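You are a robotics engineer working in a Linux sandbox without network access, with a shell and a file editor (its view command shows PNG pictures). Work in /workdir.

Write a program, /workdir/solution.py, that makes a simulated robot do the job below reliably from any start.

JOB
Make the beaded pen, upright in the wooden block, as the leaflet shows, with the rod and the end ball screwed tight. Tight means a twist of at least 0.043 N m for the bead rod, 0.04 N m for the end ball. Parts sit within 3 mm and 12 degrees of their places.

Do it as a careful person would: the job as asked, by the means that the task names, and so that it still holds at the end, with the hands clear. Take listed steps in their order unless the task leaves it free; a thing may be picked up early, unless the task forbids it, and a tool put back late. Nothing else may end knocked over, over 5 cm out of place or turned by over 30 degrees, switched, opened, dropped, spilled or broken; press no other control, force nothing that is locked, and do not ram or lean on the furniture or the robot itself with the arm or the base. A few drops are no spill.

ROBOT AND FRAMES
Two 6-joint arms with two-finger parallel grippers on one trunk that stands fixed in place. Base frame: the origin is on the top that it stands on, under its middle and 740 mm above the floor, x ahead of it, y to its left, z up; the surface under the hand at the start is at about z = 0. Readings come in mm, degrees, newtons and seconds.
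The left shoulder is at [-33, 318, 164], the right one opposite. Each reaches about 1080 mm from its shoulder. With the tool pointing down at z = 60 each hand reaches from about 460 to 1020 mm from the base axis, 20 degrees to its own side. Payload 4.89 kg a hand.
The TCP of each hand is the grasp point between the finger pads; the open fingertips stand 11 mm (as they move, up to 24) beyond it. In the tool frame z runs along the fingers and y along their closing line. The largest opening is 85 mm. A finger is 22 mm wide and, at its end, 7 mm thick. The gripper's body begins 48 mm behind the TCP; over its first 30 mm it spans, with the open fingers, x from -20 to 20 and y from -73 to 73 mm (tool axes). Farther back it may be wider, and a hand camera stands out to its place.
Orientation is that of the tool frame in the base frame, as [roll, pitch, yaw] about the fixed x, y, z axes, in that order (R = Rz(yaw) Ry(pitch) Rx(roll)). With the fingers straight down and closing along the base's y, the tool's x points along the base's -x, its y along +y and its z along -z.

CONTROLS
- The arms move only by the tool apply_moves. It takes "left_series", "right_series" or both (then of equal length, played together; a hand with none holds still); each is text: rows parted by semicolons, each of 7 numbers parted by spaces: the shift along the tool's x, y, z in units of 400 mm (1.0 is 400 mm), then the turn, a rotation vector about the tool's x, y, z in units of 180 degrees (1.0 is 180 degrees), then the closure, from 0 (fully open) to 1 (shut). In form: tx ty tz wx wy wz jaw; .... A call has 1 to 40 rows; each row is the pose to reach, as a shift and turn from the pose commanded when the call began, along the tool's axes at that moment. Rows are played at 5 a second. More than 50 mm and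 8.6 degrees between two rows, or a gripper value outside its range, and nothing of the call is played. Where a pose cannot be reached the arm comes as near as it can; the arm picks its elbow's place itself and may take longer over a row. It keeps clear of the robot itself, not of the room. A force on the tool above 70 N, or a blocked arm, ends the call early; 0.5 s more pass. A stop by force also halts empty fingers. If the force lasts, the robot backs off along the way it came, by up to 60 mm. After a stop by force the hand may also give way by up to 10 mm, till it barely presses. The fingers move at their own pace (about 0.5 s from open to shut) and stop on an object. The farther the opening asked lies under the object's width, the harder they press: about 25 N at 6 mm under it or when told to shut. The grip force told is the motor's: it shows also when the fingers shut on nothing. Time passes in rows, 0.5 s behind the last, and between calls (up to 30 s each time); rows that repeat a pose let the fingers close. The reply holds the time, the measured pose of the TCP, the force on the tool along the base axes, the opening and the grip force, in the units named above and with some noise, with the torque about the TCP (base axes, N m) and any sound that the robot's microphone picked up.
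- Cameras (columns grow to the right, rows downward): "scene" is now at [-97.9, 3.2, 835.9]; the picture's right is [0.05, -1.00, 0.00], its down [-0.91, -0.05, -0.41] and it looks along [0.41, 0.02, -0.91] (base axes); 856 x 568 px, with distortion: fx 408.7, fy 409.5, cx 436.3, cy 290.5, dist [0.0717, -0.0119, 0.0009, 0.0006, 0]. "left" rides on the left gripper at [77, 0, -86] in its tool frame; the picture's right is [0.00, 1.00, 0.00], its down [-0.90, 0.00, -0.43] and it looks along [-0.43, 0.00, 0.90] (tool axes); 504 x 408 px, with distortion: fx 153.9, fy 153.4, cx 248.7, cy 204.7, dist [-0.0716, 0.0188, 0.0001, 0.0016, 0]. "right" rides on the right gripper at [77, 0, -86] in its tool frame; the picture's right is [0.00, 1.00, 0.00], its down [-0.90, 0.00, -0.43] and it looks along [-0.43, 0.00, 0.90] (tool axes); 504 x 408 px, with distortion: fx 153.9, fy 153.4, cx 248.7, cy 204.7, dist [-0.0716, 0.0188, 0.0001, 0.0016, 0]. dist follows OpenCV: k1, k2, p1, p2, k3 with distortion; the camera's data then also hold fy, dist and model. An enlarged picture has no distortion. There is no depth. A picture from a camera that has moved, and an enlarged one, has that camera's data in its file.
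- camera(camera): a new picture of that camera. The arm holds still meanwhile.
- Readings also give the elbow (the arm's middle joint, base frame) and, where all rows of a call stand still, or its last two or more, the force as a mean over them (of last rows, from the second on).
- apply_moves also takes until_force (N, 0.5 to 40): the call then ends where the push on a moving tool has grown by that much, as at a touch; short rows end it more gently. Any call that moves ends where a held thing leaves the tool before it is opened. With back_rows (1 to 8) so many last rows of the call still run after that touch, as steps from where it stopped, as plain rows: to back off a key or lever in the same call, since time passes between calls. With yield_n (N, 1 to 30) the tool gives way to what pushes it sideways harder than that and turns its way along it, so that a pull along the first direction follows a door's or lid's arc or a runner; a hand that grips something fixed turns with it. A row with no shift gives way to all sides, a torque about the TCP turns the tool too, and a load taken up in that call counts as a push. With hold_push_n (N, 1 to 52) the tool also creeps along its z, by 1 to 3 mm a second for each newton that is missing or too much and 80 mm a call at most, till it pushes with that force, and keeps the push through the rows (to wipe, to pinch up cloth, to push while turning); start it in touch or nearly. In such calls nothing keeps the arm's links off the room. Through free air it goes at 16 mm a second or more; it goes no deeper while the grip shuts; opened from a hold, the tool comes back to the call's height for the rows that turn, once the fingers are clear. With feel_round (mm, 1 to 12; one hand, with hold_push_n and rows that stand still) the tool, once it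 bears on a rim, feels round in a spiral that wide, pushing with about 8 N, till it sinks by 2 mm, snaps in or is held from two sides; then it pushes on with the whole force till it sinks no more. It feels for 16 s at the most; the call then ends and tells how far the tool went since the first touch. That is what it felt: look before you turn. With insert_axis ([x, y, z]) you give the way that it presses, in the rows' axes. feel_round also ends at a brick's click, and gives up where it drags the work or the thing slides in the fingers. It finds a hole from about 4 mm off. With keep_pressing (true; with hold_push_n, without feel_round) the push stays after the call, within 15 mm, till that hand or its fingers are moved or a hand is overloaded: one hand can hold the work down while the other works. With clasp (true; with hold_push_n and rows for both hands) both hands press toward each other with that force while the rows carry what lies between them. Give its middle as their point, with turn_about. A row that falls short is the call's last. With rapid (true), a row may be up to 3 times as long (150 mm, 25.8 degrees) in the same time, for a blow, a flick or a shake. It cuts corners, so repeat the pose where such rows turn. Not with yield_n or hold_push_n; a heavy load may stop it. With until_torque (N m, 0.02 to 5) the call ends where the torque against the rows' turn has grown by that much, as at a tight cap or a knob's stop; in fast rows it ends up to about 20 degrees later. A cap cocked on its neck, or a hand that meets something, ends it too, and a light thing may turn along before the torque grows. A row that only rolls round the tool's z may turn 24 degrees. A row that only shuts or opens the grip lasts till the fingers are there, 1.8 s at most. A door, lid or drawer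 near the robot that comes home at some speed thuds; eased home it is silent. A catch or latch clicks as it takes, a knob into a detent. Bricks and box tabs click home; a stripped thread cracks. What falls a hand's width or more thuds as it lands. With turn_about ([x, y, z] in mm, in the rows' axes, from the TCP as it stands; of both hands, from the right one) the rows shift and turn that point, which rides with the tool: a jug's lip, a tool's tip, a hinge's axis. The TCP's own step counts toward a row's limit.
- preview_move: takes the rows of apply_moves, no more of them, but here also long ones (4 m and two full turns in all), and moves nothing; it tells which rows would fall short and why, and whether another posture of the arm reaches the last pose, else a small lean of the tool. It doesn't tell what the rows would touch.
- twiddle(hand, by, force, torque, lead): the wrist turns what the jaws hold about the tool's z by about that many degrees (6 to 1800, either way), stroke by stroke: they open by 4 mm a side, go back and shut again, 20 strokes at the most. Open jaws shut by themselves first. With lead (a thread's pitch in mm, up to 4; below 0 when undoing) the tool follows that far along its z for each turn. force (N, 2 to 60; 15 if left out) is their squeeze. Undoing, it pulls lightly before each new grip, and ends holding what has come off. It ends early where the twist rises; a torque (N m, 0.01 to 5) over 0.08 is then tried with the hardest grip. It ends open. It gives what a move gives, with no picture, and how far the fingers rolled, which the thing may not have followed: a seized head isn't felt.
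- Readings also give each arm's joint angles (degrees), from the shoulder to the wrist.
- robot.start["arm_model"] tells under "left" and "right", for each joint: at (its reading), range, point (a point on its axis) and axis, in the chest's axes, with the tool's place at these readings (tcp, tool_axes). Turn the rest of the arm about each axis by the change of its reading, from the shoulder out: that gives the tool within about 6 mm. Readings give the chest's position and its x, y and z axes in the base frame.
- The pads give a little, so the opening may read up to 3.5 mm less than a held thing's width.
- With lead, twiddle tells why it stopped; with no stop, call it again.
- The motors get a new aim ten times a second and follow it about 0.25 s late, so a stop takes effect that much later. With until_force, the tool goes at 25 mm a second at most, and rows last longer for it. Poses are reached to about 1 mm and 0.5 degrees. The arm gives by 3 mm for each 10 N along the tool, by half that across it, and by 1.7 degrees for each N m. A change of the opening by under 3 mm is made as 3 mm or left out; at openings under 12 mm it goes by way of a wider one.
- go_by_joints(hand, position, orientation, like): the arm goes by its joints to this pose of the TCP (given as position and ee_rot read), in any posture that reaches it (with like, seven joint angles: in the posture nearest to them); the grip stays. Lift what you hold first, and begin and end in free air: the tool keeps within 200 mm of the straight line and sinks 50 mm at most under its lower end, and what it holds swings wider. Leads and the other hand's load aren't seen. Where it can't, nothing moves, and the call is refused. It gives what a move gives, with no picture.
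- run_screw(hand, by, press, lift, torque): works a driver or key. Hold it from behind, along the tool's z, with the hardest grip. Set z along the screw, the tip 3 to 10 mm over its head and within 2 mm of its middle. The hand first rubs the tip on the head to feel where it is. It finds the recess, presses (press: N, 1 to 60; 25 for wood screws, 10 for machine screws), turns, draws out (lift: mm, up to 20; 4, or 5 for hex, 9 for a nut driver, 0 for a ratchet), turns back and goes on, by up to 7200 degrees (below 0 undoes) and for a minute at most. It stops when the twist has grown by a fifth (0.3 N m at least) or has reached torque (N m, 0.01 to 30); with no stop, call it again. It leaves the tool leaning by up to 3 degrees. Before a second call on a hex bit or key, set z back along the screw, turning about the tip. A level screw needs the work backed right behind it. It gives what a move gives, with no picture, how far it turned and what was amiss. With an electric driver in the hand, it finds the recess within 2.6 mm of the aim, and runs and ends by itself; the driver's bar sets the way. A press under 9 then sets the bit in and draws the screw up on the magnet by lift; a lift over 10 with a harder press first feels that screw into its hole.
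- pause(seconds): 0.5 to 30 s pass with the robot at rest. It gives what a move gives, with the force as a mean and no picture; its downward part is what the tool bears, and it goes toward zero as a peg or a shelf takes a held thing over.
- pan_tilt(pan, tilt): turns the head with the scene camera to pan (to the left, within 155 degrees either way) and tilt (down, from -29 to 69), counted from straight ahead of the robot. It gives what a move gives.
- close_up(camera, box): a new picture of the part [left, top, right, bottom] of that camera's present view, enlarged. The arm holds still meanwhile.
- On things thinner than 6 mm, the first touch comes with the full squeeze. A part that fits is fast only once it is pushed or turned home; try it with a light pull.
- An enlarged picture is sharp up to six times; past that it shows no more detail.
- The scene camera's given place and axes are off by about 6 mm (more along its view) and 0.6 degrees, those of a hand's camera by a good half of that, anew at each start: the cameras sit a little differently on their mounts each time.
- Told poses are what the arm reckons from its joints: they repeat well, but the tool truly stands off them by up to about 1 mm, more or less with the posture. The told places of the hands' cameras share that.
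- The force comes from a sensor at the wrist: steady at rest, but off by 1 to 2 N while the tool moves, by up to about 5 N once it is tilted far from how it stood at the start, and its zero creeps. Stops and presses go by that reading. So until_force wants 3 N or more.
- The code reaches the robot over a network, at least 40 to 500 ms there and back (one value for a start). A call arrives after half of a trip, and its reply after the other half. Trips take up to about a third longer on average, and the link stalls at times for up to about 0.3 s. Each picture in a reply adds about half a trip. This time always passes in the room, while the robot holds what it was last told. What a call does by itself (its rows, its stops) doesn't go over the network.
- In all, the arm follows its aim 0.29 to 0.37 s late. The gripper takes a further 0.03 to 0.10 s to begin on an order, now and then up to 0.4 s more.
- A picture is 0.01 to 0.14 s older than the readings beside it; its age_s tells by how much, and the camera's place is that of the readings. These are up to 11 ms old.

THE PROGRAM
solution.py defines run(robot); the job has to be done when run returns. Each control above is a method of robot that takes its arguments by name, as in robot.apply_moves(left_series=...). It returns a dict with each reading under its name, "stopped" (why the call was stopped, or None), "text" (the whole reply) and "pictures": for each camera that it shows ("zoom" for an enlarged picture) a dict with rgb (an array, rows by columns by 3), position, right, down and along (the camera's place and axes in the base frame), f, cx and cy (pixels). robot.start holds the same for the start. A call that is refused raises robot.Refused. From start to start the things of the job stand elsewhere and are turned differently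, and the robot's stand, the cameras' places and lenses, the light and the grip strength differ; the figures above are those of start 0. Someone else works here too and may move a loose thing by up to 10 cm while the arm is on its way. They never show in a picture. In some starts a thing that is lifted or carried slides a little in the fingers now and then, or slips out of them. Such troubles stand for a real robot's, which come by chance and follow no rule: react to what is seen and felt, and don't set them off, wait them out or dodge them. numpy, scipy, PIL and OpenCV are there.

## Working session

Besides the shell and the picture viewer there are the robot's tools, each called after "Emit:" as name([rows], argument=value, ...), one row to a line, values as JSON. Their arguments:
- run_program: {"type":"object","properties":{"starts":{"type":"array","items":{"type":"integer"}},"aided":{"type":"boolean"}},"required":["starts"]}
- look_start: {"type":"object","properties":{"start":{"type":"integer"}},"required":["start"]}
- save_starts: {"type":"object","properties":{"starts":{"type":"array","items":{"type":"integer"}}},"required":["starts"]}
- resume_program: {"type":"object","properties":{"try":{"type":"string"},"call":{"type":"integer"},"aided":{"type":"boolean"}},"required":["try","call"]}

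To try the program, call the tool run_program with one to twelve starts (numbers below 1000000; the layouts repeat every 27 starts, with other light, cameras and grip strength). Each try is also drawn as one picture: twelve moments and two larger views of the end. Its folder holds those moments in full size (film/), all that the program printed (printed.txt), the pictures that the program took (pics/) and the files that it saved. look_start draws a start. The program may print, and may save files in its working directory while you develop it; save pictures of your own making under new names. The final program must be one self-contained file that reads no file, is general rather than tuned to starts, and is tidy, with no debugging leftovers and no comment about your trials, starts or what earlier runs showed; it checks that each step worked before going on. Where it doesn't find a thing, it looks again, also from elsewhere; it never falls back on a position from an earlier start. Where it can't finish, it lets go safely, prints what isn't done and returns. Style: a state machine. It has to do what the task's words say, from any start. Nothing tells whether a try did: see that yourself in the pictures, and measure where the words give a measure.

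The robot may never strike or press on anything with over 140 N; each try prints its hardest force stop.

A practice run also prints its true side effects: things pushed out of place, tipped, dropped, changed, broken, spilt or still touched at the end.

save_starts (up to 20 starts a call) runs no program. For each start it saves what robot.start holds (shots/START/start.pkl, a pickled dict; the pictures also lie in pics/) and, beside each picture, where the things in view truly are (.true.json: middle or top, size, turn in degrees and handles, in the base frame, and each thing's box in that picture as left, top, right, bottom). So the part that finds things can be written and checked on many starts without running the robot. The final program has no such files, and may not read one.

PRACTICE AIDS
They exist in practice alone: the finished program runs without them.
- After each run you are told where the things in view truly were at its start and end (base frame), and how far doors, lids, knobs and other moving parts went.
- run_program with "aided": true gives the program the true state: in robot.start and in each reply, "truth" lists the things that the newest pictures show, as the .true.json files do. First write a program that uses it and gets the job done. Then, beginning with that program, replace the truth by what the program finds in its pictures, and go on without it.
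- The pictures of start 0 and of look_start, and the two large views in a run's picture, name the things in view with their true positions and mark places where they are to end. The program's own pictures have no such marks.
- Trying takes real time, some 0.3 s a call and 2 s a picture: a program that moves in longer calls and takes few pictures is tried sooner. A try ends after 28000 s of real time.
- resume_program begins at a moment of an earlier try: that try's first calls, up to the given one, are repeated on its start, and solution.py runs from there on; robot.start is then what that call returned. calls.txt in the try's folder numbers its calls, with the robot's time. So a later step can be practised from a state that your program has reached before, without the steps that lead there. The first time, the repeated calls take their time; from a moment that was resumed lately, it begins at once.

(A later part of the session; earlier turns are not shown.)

View /workdir/runs/054_start78/film.png

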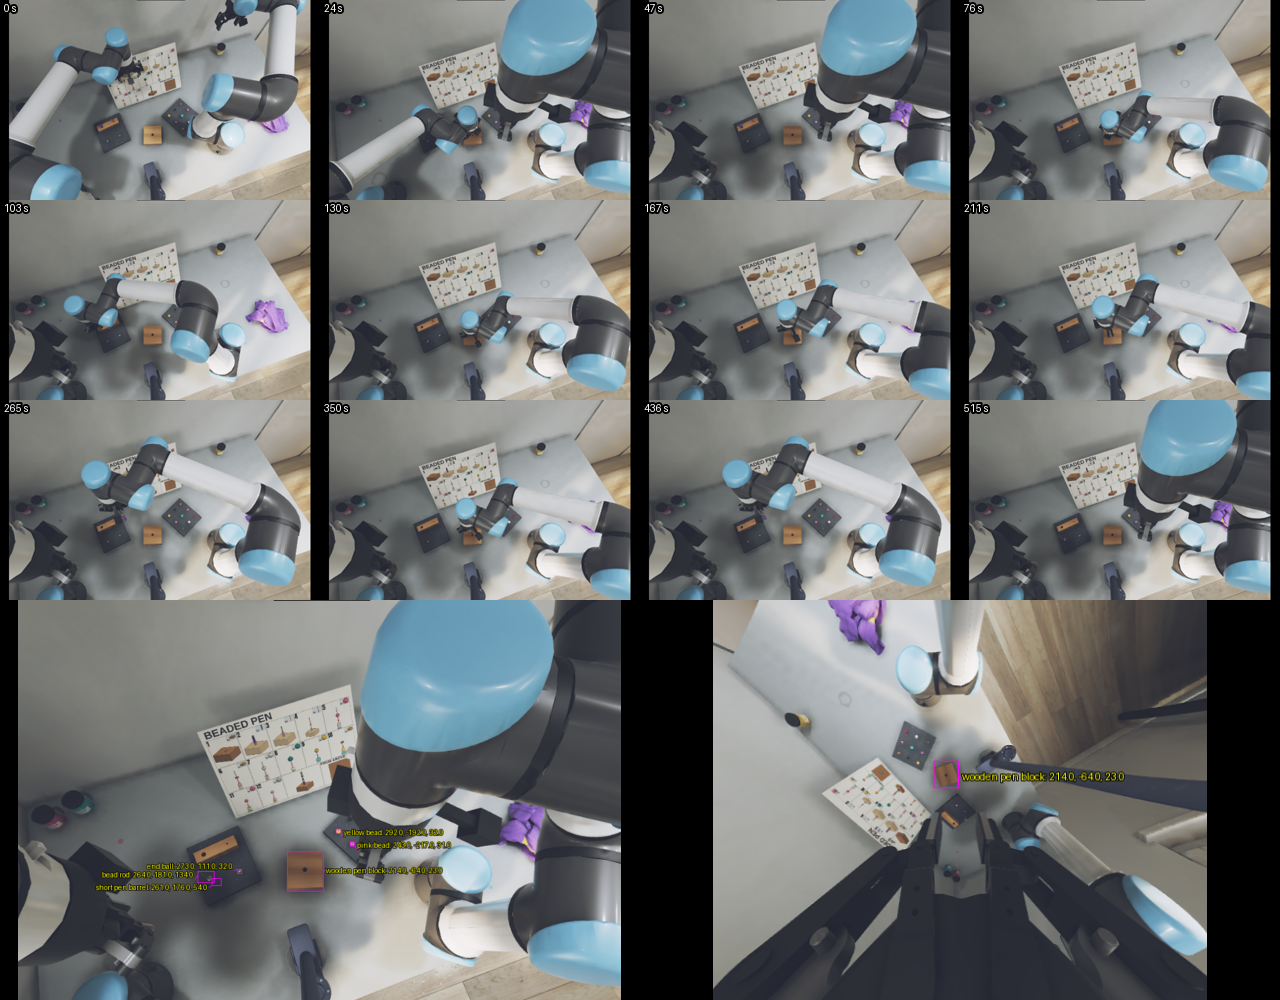

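```bash
cd /workdir; ls runs/054_start78 runs/054_start78/pics | head -120; cut -c1-200 runs/054_start78/calls.txt | sed -n 60,190p
```

```text
runs/054_start78:
calls.txt
film
film.png
pics
printed.txt
solution.py

runs/054_start78/pics:
000_left.json
000_left.png
000_right.json
000_right.png
000_scene.json
000_scene.png
009_left.json
009_left.png
013_zoom.json
013_zoom.png
016_zoom.json
016_zoom.png
018_zoom.json
018_zoom.png
021_zoom.json
021_zoom.png
023_zoom.json
023_zoom.png
026_zoom.json
026_zoom.png
028_zoom.json
028_zoom.png
040_right.json
040_right.png
044_zoom.json
044_zoom.png
047_zoom.json
047_zoom.png
049_zoom.json
049_zoom.png
052_zoom.json
052_zoom.png
054_zoom.json
054_zoom.png
057_zoom.json
057_zoom.png
059_zoom.json
059_zoom.png
063_right.json
063_right.png
067_zoom.json
067_zoom.png
070_zoom.json
070_zoom.png
080_zoom.json
080_zoom.png
083_zoom.json
083_zoom.png
085_zoom.json
085_zoom.png
086_zoom.json
086_zoom.png
096_zoom.json
096_zoom.png
100_right.json
100_right.png
103_zoom.json
103_zoom.png
106_zoom.json
106_zoom.png
116_zoom.json
116_zoom.png
119_zoom.json
119_zoom.png
120_zoom.json
120_zoom.png
121_zoom.json
121_zoom.png
130_zoom.json
130_zoom.png
134_right.json
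134_right.png
137_zoom.json
137_zoom.png
140_zoom.json
140_zoom.png
149_zoom.json
149_zoom.png
151_zoom.json
151_zoom.png
153_zoom.json
153_zoom.png
154_zoom.json
154_zoom.png
162_zoom.json
162_zoom.png
164_zoom.json
164_zoom.png
167_zoom.json
167_zoom.png
171_right.json
171_right.png
176_zoom.json
176_zoom.png
178_zoom.json
178_zoom.png
180_zoom.json
180_zoom.png
185_right.json
185_right.png
189_zoom.json
189_zoom.png
191_zoom.json
191_zoom.png
194_zoom.json
194_zoom.png
195_zoom.json
195_zoom.png
202_zoom.json
202_zoom.png
209_right.json
60 108.0 s apply_moves
61 109.3 s apply_moves
62 109.4 s close_up
63 115.2 s apply_moves
64 115.3 s close_up
65 118.5 s apply_moves
66 118.7 s close_up
67 119.0 s close_up
68 120.6 s apply_moves
69 122.8 s apply_moves
70 126.4 s apply_moves
71 128.2 s apply_moves
72 129.6 s apply_moves
73 131.1 s apply_moves
74 132.5 s apply_moves
75 132.7 s close_up
76 134.4 s apply_moves
77 136.5 s apply_moves
78 136.7 s camera
79 140.6 s preview_move
80 143.2 s apply_moves
81 143.3 s close_up
82 148.6 s apply_moves
83 148.8 s close_up
84 151.5 s apply_moves
85 152.8 s apply_moves
86 154.8 s apply_moves
87 155.0 s preview_move
88 156.6 s apply_moves
89 159.0 s apply_moves
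90 160.3 s apply_moves
91 163.7 s apply_moves
92 163.8 s close_up
93 167.1 s apply_moves
94 167.2 s close_up
95 167.7 s close_up
96 167.9 s close_up
97 169.4 s apply_moves
98 170.7 s apply_moves
99 176.1 s apply_moves
100 180.1 s apply_moves
101 181.7 s apply_moves
102 183.0 s apply_moves
103 184.4 s apply_moves
104 184.5 s close_up
105 186.2 s apply_moves
106 188.4 s apply_moves
107 188.5 s camera
108 192.3 s preview_move
109 195.1 s apply_moves
110 195.2 s close_up
111 199.8 s apply_moves
112 199.9 s close_up
113 203.8 s apply_moves
114 205.1 s apply_moves
115 207.1 s apply_moves
116 207.3 s preview_move
117 208.9 s apply_moves
118 211.4 s apply_moves
119 212.8 s apply_moves
120 212.9 s close_up
121 216.6 s apply_moves
122 216.7 s close_up
123 220.0 s apply_moves
124 220.2 s close_up
125 220.6 s close_up
126 222.1 s apply_moves
127 223.9 s apply_moves
128 225.4 s apply_moves
129 227.0 s apply_moves
130 227.2 s preview_move
131 230.6 s apply_moves
132 230.7 s close_up
133 232.4 s apply_moves
134 232.6 s close_up
135 235.8 s apply_moves
136 235.9 s close_up
137 237.6 s apply_moves
138 239.0 s apply_moves
139 241.2 s apply_moves
140 241.3 s camera
141 245.4 s preview_move
142 250.5 s apply_moves
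143 251.9 s apply_moves
144 252.1 s close_up
145 255.5 s apply_moves
146 255.7 s close_up
147 258.9 s apply_moves
148 259.1 s close_up
149 260.9 s apply_moves
150 262.2 s apply_moves
151 265.4 s apply_moves
152 265.5 s camera
153 269.5 s preview_move
154 271.7 s apply_moves
155 273.0 s apply_moves
156 273.2 s close_up
157 276.7 s apply_moves
158 276.9 s close_up
159 280.1 s apply_moves
160 280.2 s close_up
161 280.7 s close_up
162 282.2 s apply_moves
163 283.6 s apply_moves
164 284.8 s apply_moves
165 286.4 s apply_moves
166 286.6 s preview_move
167 289.8 s apply_moves
168 289.9 s close_up
169 291.4 s apply_moves
170 292.6 s apply_moves
171 293.9 s apply_moves
172 295.3 s apply_moves
173 297.4 s apply_moves
174 297.6 s camera
175 301.5 s preview_move
176 304.9 s apply_moves
177 306.3 s apply_moves
178 306.4 s close_up
179 309.4 s apply_moves
180 310.6 s apply_moves
181 311.9 s apply_moves
182 313.3 s apply_moves
183 316.7 s apply_moves
184 316.8 s camera
185 320.8 s preview_move
186 326.0 s apply_moves
187 327.4 s apply_moves
188 327.5 s close_up
189 330.5 s apply_moves
190 331.6 s apply_moves
```

```bash
cd /workdir; sed -n 290,470p src/e_job.py
```

```text
        hand = self.hand
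        self.grip(self.part)
        self.load = Load(self.part, hand, self.source, upright)
        states = {BARREL: self.seat_barrel, CARTRIDGE: self.seat_cartridge, ROD: self.set_rod, BALL: self.set_ball}
        self.again = states.get(self.part, self.thread_bead) if upright is UP else self.set_down
        hand.go(hand.aim + 40 * UP, step=8)
        return self.again

    def let_go(self):
        self.hand.set_fingers(self.part.width + 8)
        self.load, self.misses = None, 0

    def hand_place(self, point, yaw):
        """Where the hand stands when the load is upright with its lead at a point."""
        return point - attitude(yaw, self.load.lean) @ self.load.lead

    def clear_of(self, height):
        """The height of the load's lead at which the fingertips stand just above a height."""
        return height + 2 + FINGERTIP + abs(self.load.lean) / 5 - self.load.lead[2]

    def check_load(self):
        if abs(self.carrier.opening - self.part.width) > 2:
            raise Trouble("it has slipped from its place in the fingers")

    def aim_at(self, shape, mouth, what, hover, turn=0):
        """Bring the load's lead to the height `hover`, over a shape at the height `mouth` on the pen.

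        The hand keeps room to turn clockwise by `turn` there. Gives the shape's place.
        """
        hand, load = self.hand, self.load
        deepest = at_height(self.pen, mouth - min(load.part.drop, 30))
        first, _ = self.choose_grip(deepest, load.lead[2], (load.lean,), swing=80 + turn, pen=False)
        spot = at_height(self.pen, hover) - (10 * heading(first) if load.part.drop else 0)
        if apart(hand.aim, self.hand_place(spot, first)) > 25:
            self.travel(self.hand_place(spot, first), first, load.lean)
        hand.go(at_height(self.hand_place(spot, first), hand.aim[2]), first, rest=2)
        self.check_load()
        if load.part in (BARREL, ROD) and not load.gauge(hand):
            self.again = self.put_back
            raise Trouble("it has slid too far in the fingers")
        self.lower(self.hand_place(spot, first), first, load.lean)
        target = self.pinpoint(shape, mouth, what, -80)
        self.check_load()
        load.gauge(hand)
        yaw = hand.yaw
        if abs(load.lean - hand.lean) > 6:
            yaw, _ = self.choose_grip(deepest, load.lead[2], (load.lean,), pen=False)
        along, across = NUDGES[self.misses]
        aim = at_height(target, hover) + along * heading(yaw) + across * heading(yaw + 90)
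        hand.go(self.hand_place(aim, yaw), yaw, load.lean, rest=2)
        return target

    def lead_height(self):
        return (self.hand.place + self.hand.axes @ self.load.lead)[2]

    def sink(self, height, force, step):
        """Lower the load till its lead is at a height or it touches. True if it touched."""
        hand = self.hand
        touched = hand.feel(hand.aim + (height - (hand.aim + hand.aim_axes @ self.load.lead)[2]) * UP, force, step)
        log('sink', height, touched, self.lead_height(), hand.reading('contact_force'))
        return touched

    def enters(self, near, inside):
        """Lower the load briskly to `near` and gently on to `inside`. True if it got there."""
        if not self.sink(near, 5, 5) or self.lead_height() > near:
            self.sink(inside, 3, 0.7)
        return self.lead_height() < inside + 0.7

    def hold_barrel(self):
        """The barrel turns freely in the block, so the left hand holds it from the side."""
        if self.holding_barrel:
            return
        hand = self.use(self.left)
        obstacles, axis = self.obstacles(hand, pen=False), at_height(self.pen, HOLD_HEIGHT)
        # Where the rack is near, the hand comes down more steeply, so that the gripper's body clears it.
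        rack = min(apart(axis, on_board(self.layout["parts"], (x, RACK_OFFSET), 0)) for x in range(-60, 61, 20))
        lean = np.interp(rack, (107, 147), (66, 73))

        def room(yaw):
            along = attitude(yaw, lean)[:, 2]
            places = [axis - (HOLD_REACH + back) * along + rise * UP for back, rise in ((0, 0), (40, 0), (40, 160))]
            return min(hand.posture(place, yaw, lean).room(obstacles, self.leaflet_foot) for place in places)
        yaw = max(range(205, 281, 5), key=lambda yaw: min(room(yaw), 60) - 0.2 * abs(yaw - 240))
        log('hold', yaw, lean, [round(room(y)) for y in range(205, 281, 5)])
        ready = axis - (HOLD_REACH + 40) * attitude(yaw, lean)[:, 2]
        hand.go(at_height(ready, 340), yaw, 0, opening=36)
        hand.go(at_height(ready, 280), yaw, lean)
        hand.go(at_height(ready, 200))
        self.lower(ready)
        foot, view = self.sight(barrel_foot, at_height(self.pen, BLOCK_TOP), 5, "barrel")
        # This slanting view tells the barrel's place across the fingers better than its distance.
        across = view.tool_axes[:, 1]
        self.lower(hand.aim + axis + across * (across @ (foot - axis)) - view.from_tool([0, 0, HOLD_REACH]))
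        self.holding_barrel = True
        self.grip(BARREL)

    def release_barrel(self):
        if self.holding_barrel:
            self.park(self.right)
            hand = self.hand = self.left
            hand.set_fingers(30)
            hand.go(hand.aim - 40 * hand.aim_axes[:, 2], step=15)
            self.holding_barrel = False
            self.rise(hand)

    def wrench(self, part, axis, spin, strain):
        """Grip, turn clockwise and let go. Gives the most twist that was felt.

        The hand spins by up to `spin`; where that is cut short or none, it turns on in small steps, by up to
        `strain`, and weighs the twist at each, because a faceted part slips through the fingers by fits.
        """
        hand, felt = self.hand, []
        self.grip(part)
        last = hand.yaw - spin - strain
        if not spin or not hand.slide(yaw=hand.yaw - spin, about=axis, until_torque=TIGHT):
            for yaw in np.arange(hand.yaw - 8, max(last, hand.yaw - strain) - 0.1, -8):
                hand.go(yaw=yaw, about=axis, turn_step=4)
                felt.append(hand.twist(axis))
        hand.set_fingers(part.width + 11)
        free = hand.twist(axis) if felt else 0.0
        log('wrench', hand.yaw, np.array(felt) - free, hand.reading('contact_force'), truth(self, 'ball', 'rod', 'barrel'))
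        return max(felt, default=0.0) - free

    def next_part(self):
        print(f"{self.part.name}: in place")
        self.step, self.set_downs, self.tumbled = self.step + 1, 0, False
        return self.locate if self.step < len(LEAFLET) else self.inspect

    def after(self, trouble):
        """The state that follows a trouble."""
        print(f"{self.part.name}: {trouble}")
        self.troubles[self.step] += 1
        self.dropped = isinstance(trouble, Dropped)
        too_many = self.troubles[self.step] - MOST_TROUBLES
        return self.recover if too_many <= 0 else self.give_up if too_many <= 2 else None

    # ---- the states

    def start(self):
        for hand in (self.left, self.right):
            hand.go(at_height(hand.aim, max(hand.aim[2], 400)), opening=30)
        self.follow(self.right, [(330, 330, 620, 170), *PARKING[2:]])
        self.right.parked = True
        return self.calibrate

    def calibrate(self):
        self.again = self.calibrate
        for hand in (self.left, self.right):
            if not hand.calibrated:
                self.calibrate_camera(hand)
        return self.locate

    def locate(self):
        """Find where the next part stands."""
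        part, self.again = self.part, self.locate
        if self.stray is not None:
            return self.search
        self.carrier = self.use(self.left if part in BEADS else self.right)
        if part in BEADS:
            for turn in (60, -30):
                if not any(bead is part for _, bead, _ in self.stock):
                    self.take_stock(turn)
            choices = [entry for entry in self.stock if entry[1] is part]
            if not choices:
                self.stray = self.layout["beads"][0]
                return self.search
            best = max(choices, key=lambda entry: entry[0])
            self.stock = [entry for entry in self.stock if entry is not best]
            self.source = best[2]
        else:
            self.look_round("parts")
            self.source = on_board(self.layout["parts"], part.seat, part.mark)
        return self.pick

    def pick(self):
        part, hand, point = self.part, self.hand, self.source
        yaw, lean = self.choose_grip(point, part.reach, (0, -10, -20) if part in BEADS else (0,))
        along = attitude(yaw, lean)[:, 2]
        hand.jaw = 1 - 30 / FULL_OPENING
        self.travel(point - 42 * along, yaw, lean)
        for radius, reach in ((10, 42), (7, part.reach + abs(lean) / 10)):
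```

```bash
cd /workdir; python3 - <<'E'
import cv2,glob,os,numpy as np
fs=sorted(glob.glob('runs/054_start78/pics/*.png'))
fs=[f for f in fs if 60<=int(os.path.basename(f)[:3])<=195]
ims=[]
for f in fs:
    im=cv2.imread(f); im=cv2.resize(im,(315,255)); cv2.putText(im,os.path.basename(f)[:-4],(4,16),0,0.55,(0,255,255),2); ims.append(im)
while len(ims)%6: ims.append(np.zeros_like(ims[0]))
rows=[np.hstack(ims[i:i+6]) for i in range(0,len(ims),6)]
cv2.imwrite('tmp/s78a.png',np.vstack(rows[:3])); cv2.imwrite('tmp/s78b.png',np.vstack(rows[3:]))
print(len(fs))
E
```

```text
35
```

View /workdir/tmp/s78a.png

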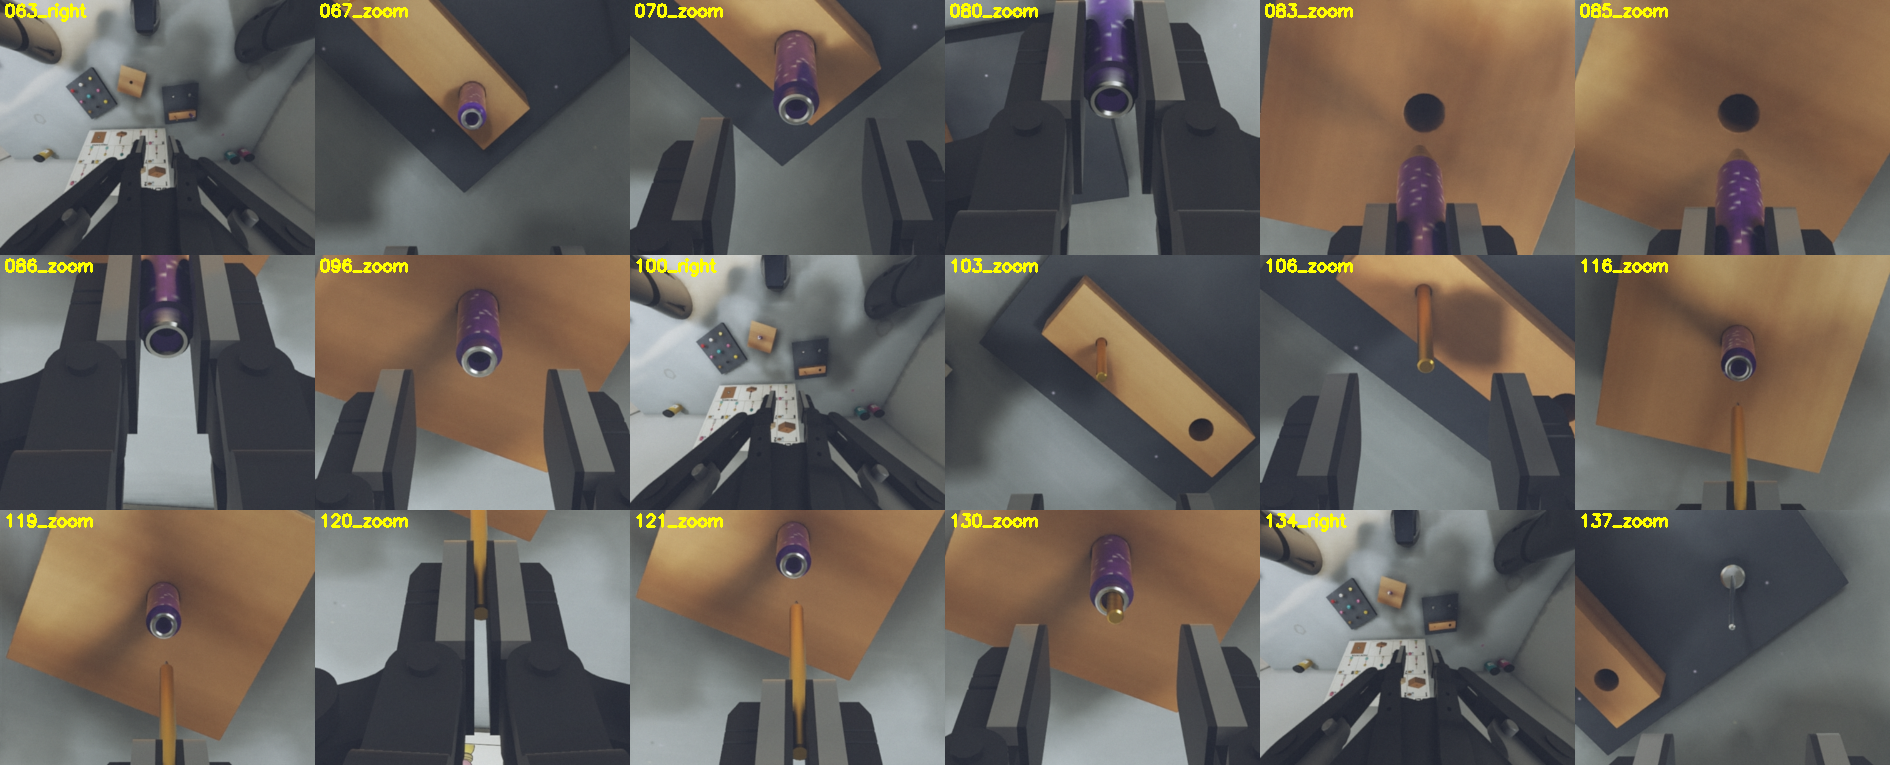

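View /workdir/tmp/s78b.png

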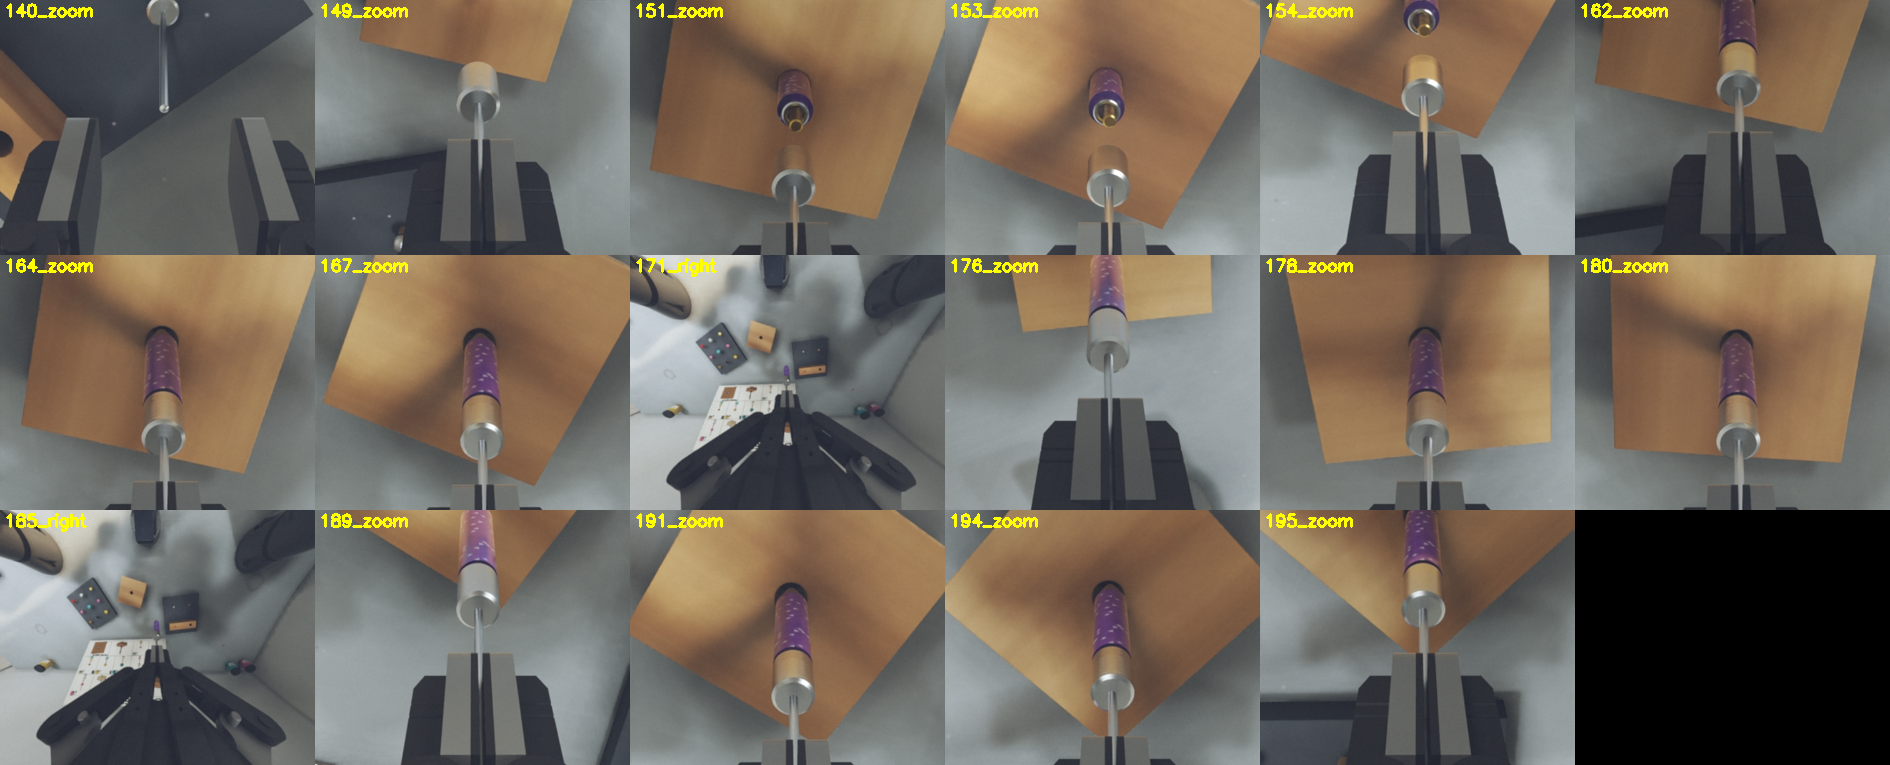

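```bash
cd /workdir; sed -n 60,175p src/d_things.py; grep -n "class Load" -A75 src/*.py | cut -d- -f3- | cut -c1-150
```

```text
            [on_board((centre, turn), (x, y), RACK_TOP) for x in range(-48, 49, 4)]))))
            for y in (RACK_OFFSET, -RACK_OFFSET))
        log('board', score, centre[:2], turn, one - other)
        if score > 0.32:
            layout["parts" if abs(one - other) > 0.25 else "beads"] = (centre, turn + 180 * (other > one))
    return layout


def hole(point, eye):
    return [(1, ring(point, HOLE_RADIUS, eye))]


def barrel_top(point, eye):
    return [(2, ring(point - 0.45 * UP, 4.5, eye)), (1, ring(point, 4.07, eye)), (1, ring(point, 3.6, eye)),
            (0.7, ring(point - 0.5 * UP, 3.1, eye, 100, 260)), *flanks(2, point, 6, -16, -6, eye)]


def barrel_foot(point, eye):
    return [(1, ring(point, 6.3, eye, -90, 90)), *flanks(3, point, 6, 2, 26, eye)]


def cartridge_top(bare):
    """The chamfered end of the cartridge, of which `bare` mm show."""
    def shape(point, eye):
        return [(2, ring(point, 1.65, eye)), (2, ring(point - 0.5 * UP, 2.2, eye)),
                *flanks(2, point, 2.2, -min(bare, 14), -2, eye)]
    return shape


def cartridge_shoulder(point, eye):
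    return [(3, ring(point, 2.2, eye, -90, 90)), *flanks(3, point, 2.2, 1, 18, eye),
            *flanks(-1, point, 2.2, -9, -4, eye)]


def pinched_cartridge(point, eye):
    """The end of the cartridge while the fingers hide its sides."""
    return [(1, ring(point, 1.7, eye, -55, 55)), (2, ring(point, 1.7, eye, 125, 235))]


def rod_tip(bare):
    """The chamfered end of the rod, of which `bare` mm show."""
    def shape(point, eye):
        return [(3, ring(point - 0.7 * UP, 1.2, eye)), (0.7, ring(point, 0.5, eye)),
                *flanks(3, point, 1.2, -min(bare, 22), -2, eye), *flanks(-1, point, 1.2, 2.5, 6.5, eye)]
    return shape


def rod_cap(point, eye):
    return [(4, ring(point, 5.15, eye)), (3, ring(point - UP, 6.15, eye)), (1, ring(point, 1.2, eye, -80, 80)),
            *flanks(1, point, 1.2, 6, 20, eye)]


def round_bead(radius):
    def shape(point, eye):
        return [(4, globe(point, radius, eye)), (1, ring(point + (radius - 1.9) * UP, 1.56, eye, -90, 90))]
    return shape


def spacer(point, eye):
    return [(2, ring(point + 1.2 * UP, 6, eye)), (1, ring(point + 2 * UP, 4.9, eye)),
            (1, ring(point + 2 * UP, 2.37, eye))]


def ball(point, eye):
    return [(1, globe(point, 5.7, eye))]


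def ball_crease(point, eye):
    return [(1, ring(point, 5.9, eye, -50, 50))]


def ball_mouth(point, eye):
    return [(1, ring(point - 5.3 * UP, radius, eye)) for radius in (3.2, 2.1)]


# `mark` is the height of the shape's point while the part is on its board, and `reach` how far beyond the
# TCP that point is held. `tint` tests hue, saturation and brightness. A long part's lead, the point that is
# aimed when it is put in, lies `drop` below that point.
Part = namedtuple("Part", "name width height mark reach shape tint seat drop", defaults=(None, None, 0))
BARREL = Part("barrel", 12, 71, 89, -1, barrel_top, seat=(-35, RACK_OFFSET), drop=54)
CARTRIDGE = Part("cartridge", 4, 78, 96, 9, cartridge_top(48), seat=(35, RACK_OFFSET), drop=71)
ROD = Part("bead rod", 2.4, 96, 114, -20, rod_tip(76), seat=(-35, -45), drop=76)
BALL = Part("end ball", 12, 11, 31.8, 18, ball, seat=(35, -45))
PINK = Part("pink bead", 12, 10, 31, 18, round_bead(6.1), lambda h, s, v: 285 < h < 349 and s > 0.08 and v > 0.6)
GOLD = Part("gold spacer", 12, 4, 28, 19, spacer, lambda h, s, v: 10 < h < 80 or s < 0.25 and v > 0.7)
WHITE = Part("white bead", 14, 12, 32, 18, round_bead(7.1), lambda h, s, v: s < 0.27 and v > 0.65)
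TEAL = Part("teal bead", 18, 16, 34, 18, round_bead(8.9), lambda h, s, v: 150 < h < 215 and s > 0.2)
YELLOW = Part("yellow bead", 14, 12, 32, 18, round_bead(7.1), lambda h, s, v: 25 < h < 80 and s >= 0.27)
BEADS = [PINK, GOLD, WHITE, TEAL, YELLOW, GOLD, PINK]
LEAFLET = [BARREL, CARTRIDGE, ROD, *BEADS, BALL]
BEAD_SEATS = [(x, y) for x in (-52, 0, 52) for y in (-55, 0, 55)]
# Flat places between the pegs, where a part can be set down.
FREE_PLACES = {"beads": [(x, y) for x in (-26, 26) for y in (-27, 27)], "parts": [(0, -12)]}

# Heights in the finished pen.
BARREL_TOP, CARTRIDGE_TOP, CAP_TOP, ROD_TOP, BALL_CENTRE = 81.0, 90.0, 96.0, 172.0, 172.5
THREAD_LENGTH = 2.25


def recognise(view, white, part, guess, radius):
    """Where a part is near a guess, and how well it matches there; 0 if its colour is wrong."""
    point, match = view.find(part.shape, guess, radius)
    if part.tint:
        log('   tint', part.name, match, *view.colour(point, part.width / 2, white))
        match *= part.tint(*view.colour(point, part.width / 2, white))
    return point, match


def directions(most_tilt, step):
    """Evenly spread unit vectors, from straight up to a tilt."""
    return np.array([np.sin(tilt) * heading(turn) + np.cos(tilt) * UP
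                     for tilt in np.radians(np.arange(0, most_tilt + 1, step))
                     for turn in np.arange(0, 360, step / max(np.sin(tilt), 0.01))])


def ball_axis(views, centre, tumbled):
src/d_things.py:224:class Load:
    """A part in the fingers: its point and its upright line in the tool's axes, and the pose it was taken at."""

    def __init__(self, part, hand, point, upright):
        self.part, self.origin = part, (hand.aim, hand.yaw, hand.lean)
        self.point, self.axis = hand.axes.T @ (point - hand.place) * [1, 0, 1], hand.aim_axes.T @ upright

    @property
    def lead(self):
        return self.point - self.part.drop * self.axis

    @property
    def lean(self):
        """The hand's lean at which the part is upright."""
        return np.degrees(np.arctan2(self.axis[0], -self.axis[2]))

    def sight_line(self, hand, shape, point, slides=(0,)):
        """The camera's place and the way from there to a point of the load, or None if it does not show."""
        view = hand.zoom(hand.place + hand.axes @ point)
        shape = tipped(shape, view.tool_axes @ self.axis)
        found, match = max((view.find(shape, view.from_tool(point - slide * self.axis), 6, 2) for slide in slides),
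                           key=lambda fit: fit[1])
        log('   line', view.in_tool(found), point, match, view)
        eye = view.in_tool(view.eye)
        return (eye, view.in_tool(found) - eye) if match > 0.33 else None

    def gauge(self, hand):
        """See how the part sits now: it may have slid along the fingers, and the cartridge hangs askew.

        False if it does not show anywhere near its place.
        """
        shape, point = {ROD: (rod_cap, self.lead), CARTRIDGE: (pinched_cartridge, self.point)
                        }.get(self.part, (self.part.shape, self.point))
        if not (line := self.sight_line(hand, shape, point, (0, 10) if self.part.drop else (0,))):
            return False
        eye, sight = line
        self.point = self.point + eye + sight * (point[0] - eye[0]) / sight[0] - point
        if self.part is CARTRIDGE and (line := self.sight_line(hand, cartridge_shoulder, self.lead)):
            eye, sight = line
            self.axis = unit(self.point - eye - sight * (self.lead[2] - eye[2]) / sight[2])
        log('gauge', self.point, self.lead, self.lean, truth(None, self.part.name))
        return True
```

```bash
cd /workdir; for d in runs/04[3-9]_* runs/053_*; do f=$d/printed.txt; awk -v d=$d '/== set_rod/{on=1} /== leave/{on=0} on&&/sink|gauge|miss/{printf "%s | ", $0} END{print ""}' $f | cut -c1-420 | sed "s|^|$(basename $d) |"; done | grep sink | sed 's/\[[^]]*\]//g' | head -70
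```

```text
(no output)
```

```bash
cd /workdir; ls -d runs/053* | head -3; f=$(ls -d runs/053* | head -1); ls $f; cat dev/lg.sh; cat dev/build.py; grep -n "def feel" -A32 src/b_arm.py; grep -n "def push" -A12 src/b_arm.py
```

```text
runs/053_start20
runs/053_start24
runs/053_start47
calls.txt
film
film.png
log.txt
pics
printed.txt
solution.py
views.pkl
# lg.sh RUN FROM TO [extra grep -v pattern]: compact log between call numbers
awk -v a=$2 -v b=$3 '{n=substr($1,2)+0} n>=a&&n<=b' /workdir/runs/$1/log.txt | grep -v "tint\|board \|layout\|   felt\|\] grip \|\] sight\|stock\|search .* \[\]\$${4:+\|$4}" | sed "s/np.float64//g;s/array//g;s/apply_moves stopped in//;s/the force on the tool changed by as much as was asked; the/touch/;s/\.0\([],]\)/\1/g;s/  */ /g" | cut -c1-200
# build.py [extra.py ...] -> dev solution.py
import sys,glob
src=''.join(open(f).read() for f in sorted(glob.glob('/workdir/src/*.py')))
open('/workdir/solution.py','w').write(src+''.join('\n'+open(f).read() for f in sys.argv[1:])+'\n'+open('/workdir/dev/rec.py').read())
180:    def feel(self, place, force=4.0, step=2.0):
181-        """Creep toward a place. True if something stopped the hand on the way."""
182-        return not self.slide(place, step=step, until_force=force)
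183-
184-    def press(self, force, search):
185-        """Push along the tool till it sinks no more, feeling round for the way in where it bears on a rim."""
186-        self.play([(self.aim, self.yaw, self.lean)] * 10, hold_push_n=force, feel_round=search)
187-
188-    def push(self):
189-        """The upward force on the tool at rest."""
190-        self.readings.update(self.robot.pause(seconds=1))
191-        return float(self.reading("contact_force")[2])
192-
193-    def set_fingers(self, opening):
194-        self.slide(opening=opening, rest=2)
195-        return self.opening
196-
197-    def twist(self, axis):
198-        """The torque on the tool about an upright line; positive where it resists a clockwise turn."""
199-        felt = []
200-        for _ in range(4):
201-            self.readings.update(self.robot.pause(seconds=0.5))
202-            torque = self.reading("torque") + np.cross(self.place - axis, self.reading("contact_force")) / 1000
203-            felt.append(torque[2])
204-        log('   felt', np.array(felt))
205-        return float(np.mean(felt))
206-
207-    def look(self):
208-        return View(self.robot.camera(camera=self.name)["pictures"][self.name], self)
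209-
210-    def zoom(self, point, times=6.0):
211-        """An enlarged picture about a point."""
212-        lens = self.robot.start["pictures"][self.name]
188:    def push(self):
189-        """The upward force on the tool at rest."""
190-        self.readings.update(self.robot.pause(seconds=1))
191-        return float(self.reading("contact_force")[2])
192-
193-    def set_fingers(self, opening):
194-        self.slide(opening=opening, rest=2)
195-        return self.opening
196-
197-    def twist(self, axis):
198-        """The torque on the tool about an upright line; positive where it resists a clockwise turn."""
199-        felt = []
200-        for _ in range(4):
```

```bash
cd /workdir; for d in runs/04[3-8]_* runs/053_*; do f=$d/log.txt; awk '/== set_rod/{on=1} /== leave/{on=0} on&&/ sink |miss/{printf "%s | ", $0} END{print ""}' $f | sed 's/\[#*[0-9]* *[0-9.]*\]//g; s/\[[^]]*\]//g; s/  */ /g' | cut -c1-220 | sed "s|^|$(basename $d) |"; done | grep sink | head -70; sed -n 120,182p src/b_arm.py
```

```text
043_start27  sink 105 False 105.1 | sink 100.3 False 100.5 | sink 95.0 True 97.5 | 
043_start28  sink 105 False 104.8 | sink 100.3 False 100.5 | sink 95.0 True 96.8 | 
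043_start29  sink 105 False 105.6 | sink 100.3 False 100.1 | sink 95.0 True 96.4 | 
043_start30  sink 105 False 105.2 | sink 100.3 False 100.6 | sink 95.0 True 96.2 | 
043_start31  sink 105 False 105.4 | sink 100.3 False 100.5 | sink 95.0 True 98.1 | 
043_start32  sink 105 False 104.7 | sink 100.3 False 100.5 | sink 95.0 True 96.8 | 
043_start33  sink 105 False 105.3 | sink 100.3 False 100.6 | sink 95.0 True 96.4 | 
043_start34  sink 105 False 104.9 | sink 100.3 False 100.4 | sink 95.0 True 96.9 | 
043_start35  sink 105 False 105.2 | sink 100.3 False 100.5 | sink 95.0 True 96.8 | 
043_start36  sink 105 False 105.2 | sink 100.3 False 100.7 | sink 95.0 True 96.1 | 
044_start37  sink 105 False 105.0 | sink 100.3 False 100.1 | sink 95.0 True 96.0 | 
044_start38  sink 105 False 105.0 | sink 100.3 False 100.4 | sink 95.0 False 95.5 | 
044_start39  sink 105 False 105.1 | sink 100.3 False 100.8 | sink 95.0 True 95.9 | 
044_start40  sink 105 False 104.8 | sink 100.3 True 100.9 | sink 95.0 True 100.8 | 
044_start41  sink 105 False 104.6 | sink 100.3 False 100.4 | sink 95.0 True 97.3 | 
044_start42  sink 105 False 105.6 | sink 100.3 False 100.1 | sink 95.0 True 97.4 | 
044_start43  sink 105 False 104.9 | sink 100.3 False 101.1 | NOTE miss 1 , -91.0, 0)] | sink 105 False 104.6 | sink 100.3 False 100.3 | sink 95.0 True 97.1 | 
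044_start44  sink 105 False 105.2 | sink 100.3 False 100.3 | sink 95.0 False 96.5 | 
044_start45  sink 105 False 105.1 | sink 100.3 False 100.4 | sink 95.0 True 96.0 | 
044_start46  sink 105 False 105.3 | sink 100.3 False 100.1 | sink 95.0 True 95.7 | 
045_start54  sink 105 False 105.3 | sink 100.3 False 100.4 | sink 95.0 True 97.0 | 
045_start55  sink 105 False 104.9 | sink 100.3 False 100.8 | sink 95.0 True 97.7 | 
045_start56  sink 105 False 104.9 | sink 100.3 False 100.1 | sink 95.0 False 94.9 | 
045_start57  sink 105 False 105.4 | sink 100.3 False 100.5 | sink 95.0 False 96.7 | 
045_start58  sink 105 False 104.8 | sink 100.3 False 100.3 | sink 95.0 True 97.1 | 
045_start59  sink 105 False 105.2 | sink 100.3 False 100.2 | sink 95.0 False 96.3 | 
045_start60  sink 105 False 105.2 | sink 100.3 False 100.3 | sink 95.0 True 98.3 | 
045_start61  sink 105 False 104.9 | sink 100.3 False 100.5 | sink 95.0 True 96.9 | 
045_start62  sink 105 False 105.1 | sink 100.3 False 100.5 | sink 95.0 True 96.9 | 
045_start63  sink 105 False 105.0 | sink 100.3 False 100.6 | sink 95.0 True 98.8 | 
048_start64  sink 105 False 104.6 | sink 100.3 False 100.2 | sink 95.0 True 96.9 | 
048_start65  sink 105 False 105.0 | sink 100.3 False 100.1 | sink 95.0 True 97.5 | 
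048_start66  sink 105 False 104.7 | sink 100.3 False 100.6 | sink 95.0 False 95.9 | 
048_start67  sink 105 False 105.4 | sink 100.3 False 100.5 | sink 95.0 False 95.4 | 
048_start68  sink 105 False 105.0 | sink 100.3 False 100.9 | sink 95.0 False 96.5 | 
048_start69  sink 105 False 105.1 | sink 100.3 False 100.2 | sink 95.0 True 97.0 | 
048_start70  sink 105 False 105.4 | sink 100.3 False 100.5 | sink 95.0 False 96.7 | 
048_start71  sink 105 False 104.8 | sink 100.3 False 100.3 | sink 95.0 True 96.1 | 
048_start72  sink 105 False 105.1 | sink 100.3 False 100.8 | sink 95.0 True 97.2 | 
048_start73  sink 105 False 104.9 | sink 100.3 True 104.2 | NOTE miss 1 , -165.0, 0)] | sink 105 False 104.8 | sink 100.3 False 100.5 | sink 95.0 True 98.5 | 
053_start20  sink 105 False 105.0 | sink 100.3 False 100.1 | sink 95.0 True 96.5 | 
053_start24  sink 105 False 105.3 | sink 100.3 False 100.7 | sink 95.0 False 95.6 | 
053_start47  sink 105 False 105.4 | sink 100.3 False 100.3 | sink 95.0 True 98.1 | 
053_start48  sink 105 False 104.8 | sink 100.3 False 100.8 | sink 95.0 True 97.4 | 
053_start49  sink 105 False 105.3 | sink 100.3 False 100.5 | sink 95.0 True 96.7 | 
053_start50  sink 105 False 105.2 | sink 100.3 False 100.7 | sink 95.0 True 97.2 | 
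053_start51  sink 105 False 105.6 | sink 100.3 False 100.5 | sink 95.0 False 95.8 | 
053_start52  sink 105 False 104.9 | sink 100.3 False 100.2 | sink 95.0 True 97.3 | 
053_start53  sink 105 False 105.2 | sink 100.3 False 100.6 | sink 95.0 True 96.4 | 
053_start82  sink 105 False 104.8 | sink 100.3 False 100.5 | sink 95.0 True 96.1 | 
    def series(self, poses):
        rows = []
        for place, yaw, lean in poses:
            shift = self.aim_axes.T @ (place - self.aim) / 400
            turn = Rotation.from_matrix(self.aim_axes.T @ attitude(yaw, lean)).as_rotvec() / np.pi
            if abs(yaw - self.yaw) > 180:
                turn -= 2 * unit(turn)
            rows.append(" ".join(f"{v:.6f}" for v in (*shift, *turn, self.jaw)))
        return {f"{self.name}_series": ";".join(rows)}

    def can_reach(self, poses):
        return "every row is in reach" in self.robot.preview_move(**self.series(poses))["text"]

    def play(self, poses, **options):
        """Run one call through the (place, yaw, lean) poses. True if it simply ended at the last one."""
        reply = self.robot.apply_moves(**self.series(poses), **options)
        self.readings.update(reply)
        place, yaw, lean = poses[-1]
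        miss = Rotation.from_matrix(self.axes @ attitude(yaw, lean).T).as_rotvec()
        if (reply["stopped"] or "hold_push_n" in options
                or np.linalg.norm(self.place - place) > 4 or np.linalg.norm(miss) > 0.035):
            self.aim, self.aim_axes = self.place, self.axes
            self.take_bearings((self.yaw + yaw) / 2)
            if "left the tool" in (reply["stopped"] or ""):
                raise Dropped("it slipped out of the hand")
            return False
        # The readings scatter about the commanded pose, so its estimate follows them only slowly.
        trust = 0.25 if np.linalg.norm(self.reading("contact_force")) < 3 else 0.0
        self.aim = place + trust * (self.place - place)
        self.aim_axes = Rotation.from_rotvec(trust * miss).as_matrix() @ attitude(yaw, lean)
        self.yaw, self.lean = yaw, lean
        return True

    def slide(self, place=None, yaw=None, lean=None, opening=None, step=40.0, turn_step=8.0, about=None,
              rest=1, **options):
        """Go straight to a pose, or swing round the upright line through `about`. True if it got there."""
        start = np.array([*self.aim, self.yaw, self.lean])
        goal = np.array([*(self.aim if place is None else place),
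                         self.yaw if yaw is None else yaw, self.lean if lean is None else lean])
        if opening is not None:
            self.jaw = float(np.clip(1 - opening / FULL_OPENING, 0, 1))
        change = goal - start
        count = int(max(1, np.ceil(np.linalg.norm(change[:3]) / step), np.ceil(np.hypot(*change[3:]) / turn_step)))
        poses = []
        for row in np.linspace(start, goal, count + 1)[1:]:
            if about is not None:
                row[:3] = about + Rotation.from_rotvec(UP * np.radians(row[3] - start[3])).apply(row[:3] - about)
            poses.append((row[:3], row[3], row[4]))
        per_call = int(min(36, 160 * count / max(np.hypot(*change[3:]), 1e-6)))
        for first in range(0, count, per_call):
            batch = poses[first:first + per_call]
            if not self.play(batch + batch[-1:] * rest, **options):
                return False
        return True

    def go(self, place=None, yaw=None, lean=None, opening=None, **pace):
        """A move through free air, which has to arrive."""
        if not self.slide(place, yaw, lean, opening, **pace):
            raise Trouble(f"the {self.name} hand did not arrive ({self.readings['stopped'] or 'it fell short'})")

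    def feel(self, place, force=4.0, step=2.0):
        """Creep toward a place. True if something stopped the hand on the way."""
        return not self.slide(place, step=step, until_force=force)
```

```bash
cd /workdir; python3 dev/build.py; cat dev/rec.py | head -60; grep -n "def truth" -A14 src/*.py dev/rec.py | head -30
```

```text
# ---- dev recorder
import pickle, sys as _sys
np.set_printoptions(precision=2,suppress=True,linewidth=200)
_INHAND=[]; _SEEN={}; _REC=[]; _TAG=['']; _LOG=open('log.txt','w'); _JOB=[]; _CALLS=[0]
_V0=View.__init__
def _vinit(self,picture,hand):
    _V0(self,picture,hand)
    names=[]; f=_sys._getframe(2)
    while f and len(names)<4: names.append(f.f_code.co_name); f=f.f_back
    pic=dict(picture); pic['rgb']=cv2.imencode('.png',picture['rgb'])[1]
    self.idx=len(_REC); j=_JOB[0] if _JOB else None
    _REC.append(dict(pic=pic,hand=hand.name,place=hand.place,axes=hand.axes,shift=hand.camera_shift,turn=hand.camera_turn,white=hand.white,w=hand.opening,tag=_TAG[0],who=names,step=j and j.step,held=j and j.load and j.load.point,axis=j and j.load and j.load.axis,pen=j and j.pen,time=hand.readings.get('time'),finds=[]))
View.__init__=_vinit
View.__repr__=lambda s:'#%d'%s.idx
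_F0=View.find
def _find(self,shape,guess,radius,sideways=None):
    r=_F0(self,shape,guess,radius,sideways); _REC[self.idx]['finds'].append((np.array(guess),radius,r[0],r[1],shape(r[0],self.eye))); return r
View.find=_find
def _fmt(a):
    if isinstance(a,(float,np.floating)): return '%.3g'%a if abs(a)<1 else '%.1f'%a
    return str(a)
def log(*a): _LOG.write('[%d] '%_CALLS[0]+' '.join(_fmt(x) for x in a)+'\n'); _LOG.flush()
def truth(job,*keys):
    job=_JOB[0]
    return [(t['name'][:8],t['centre'],t['yaw'],t['tilt']) for t in job.readings.get('truth') or [] if any(k in t['name'] for k in keys)]
_J0=Job.__init__
def _jinit(self,robot): _JOB.append(self); _J0(self,robot)
Job.__init__=_jinit
class _Spy:
    def __init__(s,r):
        for t in r.start.get('truth') or []: _SEEN.setdefault(t['name'],[]).append(np.array(t['centre']))
        s._r=r; s.start=dict(r.start); s.Refused=r.Refused
        if 'RESUME' in globals(): s.start['pictures']={h:dict(l,rgb=np.zeros((408,504,3))) for h,l in LENS.items()}
    def __getattr__(s,n):
        f=getattr(s._r,n)
        def g(**k):
            _CALLS[0]+=1; r=f(**k)
            for t in r.get('truth') or []:
                key=t['name']; c=np.array(t['centre']); L=_SEEN.setdefault(key,[])
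                if key!='mica tub' and len(L) and min(np.linalg.norm(c[:2]-o[:2]) for o in L)>8 and c[2]<60 and not(_JOB[0].step and np.linalg.norm(c[:2]-_JOB[0].pen[:2])<8 and 'block' not in key) and min(np.linalg.norm(c[:2]-np.array(r.get(h+'_position',[9e3]*3))[:2]) for h in('left','right'))>25: log('  MOVED',key,L[-1],c,t['yaw'],t['tilt']); L.append(c)
                elif not len(L): L.append(c)
            j=_JOB[0]
            if j.load is None: _INHAND.clear()
            elif r.get('truth') and j.carrier.name+'_position' in r:
                c=[t for t in r['truth'] if j.part.name in t['name']]; P=np.array(r[j.carrier.name+'_position'])
                if c:
                    t=min(c,key=lambda t:np.linalg.norm(t['centre']-P)); A=Rotation.from_euler('xyz',r[j.carrier.name+'_ee_rot'],degrees=True).as_matrix()
                    q=np.array([*(A.T@(t['centre']-P)),t['tilt']])
                    if np.linalg.norm(q[:3])<80:
                        if not _INHAND: _INHAND.append(q)
                        elif (np.abs(q-_INHAND[-1])/[1,1,1,1.6]).max()>1.9 and r[j.carrier.name+'_opening']<j.part.width+3: log('  SLID',j.part.name,_INHAND[-1],q,'at',P); _INHAND.append(q)
            if r.get('stopped'): log('  STOP',n,r['stopped'][:90],r[_JOB[0].hand.name+'_position'],r[_JOB[0].hand.name+'_contact_force'])
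            if n=='apply_moves':
                if 'as far as' in r['text']: log('  SHORT',r['text'][r['text'].index('as far as'):][:160].split('\n')[0])
                for l in r['text'].split('\n'):
                    if 'sound' in l or 'heard' in l or 'microphone' in l: log('  SOUND',l[:160])
            return r
        return g
_run=run
def run(robot):
dev/rec.py:23:def truth(job,*keys):
dev/rec.py-24-    job=_JOB[0]
dev/rec.py-25-    return [(t['name'][:8],t['centre'],t['yaw'],t['tilt']) for t in job.readings.get('truth') or [] if any(k in t['name'] for k in keys)]
dev/rec.py-26-_J0=Job.__init__
dev/rec.py-27-def _jinit(self,robot): _JOB.append(self); _J0(self,robot)
dev/rec.py-28-Job.__init__=_jinit
dev/rec.py-29-class _Spy:
dev/rec.py-30-    def __init__(s,r):
dev/rec.py-31-        for t in r.start.get('truth') or []: _SEEN.setdefault(t['name'],[]).append(np.array(t['centre']))
dev/rec.py-32-        s._r=r; s.start=dict(r.start); s.Refused=r.Refused
dev/rec.py-33-        if 'RESUME' in globals(): s.start['pictures']={h:dict(l,rgb=np.zeros((408,504,3))) for h,l in LENS.items()}
dev/rec.py-34-    def __getattr__(s,n):
dev/rec.py-35-        f=getattr(s._r,n)
dev/rec.py-36-        def g(**k):
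dev/rec.py-37-            _CALLS[0]+=1; r=f(**k)
```

Emit:
resume_program(try="054_start78", call=0, aided=true)

```text
refused: call: 1 to 283 in that try
```

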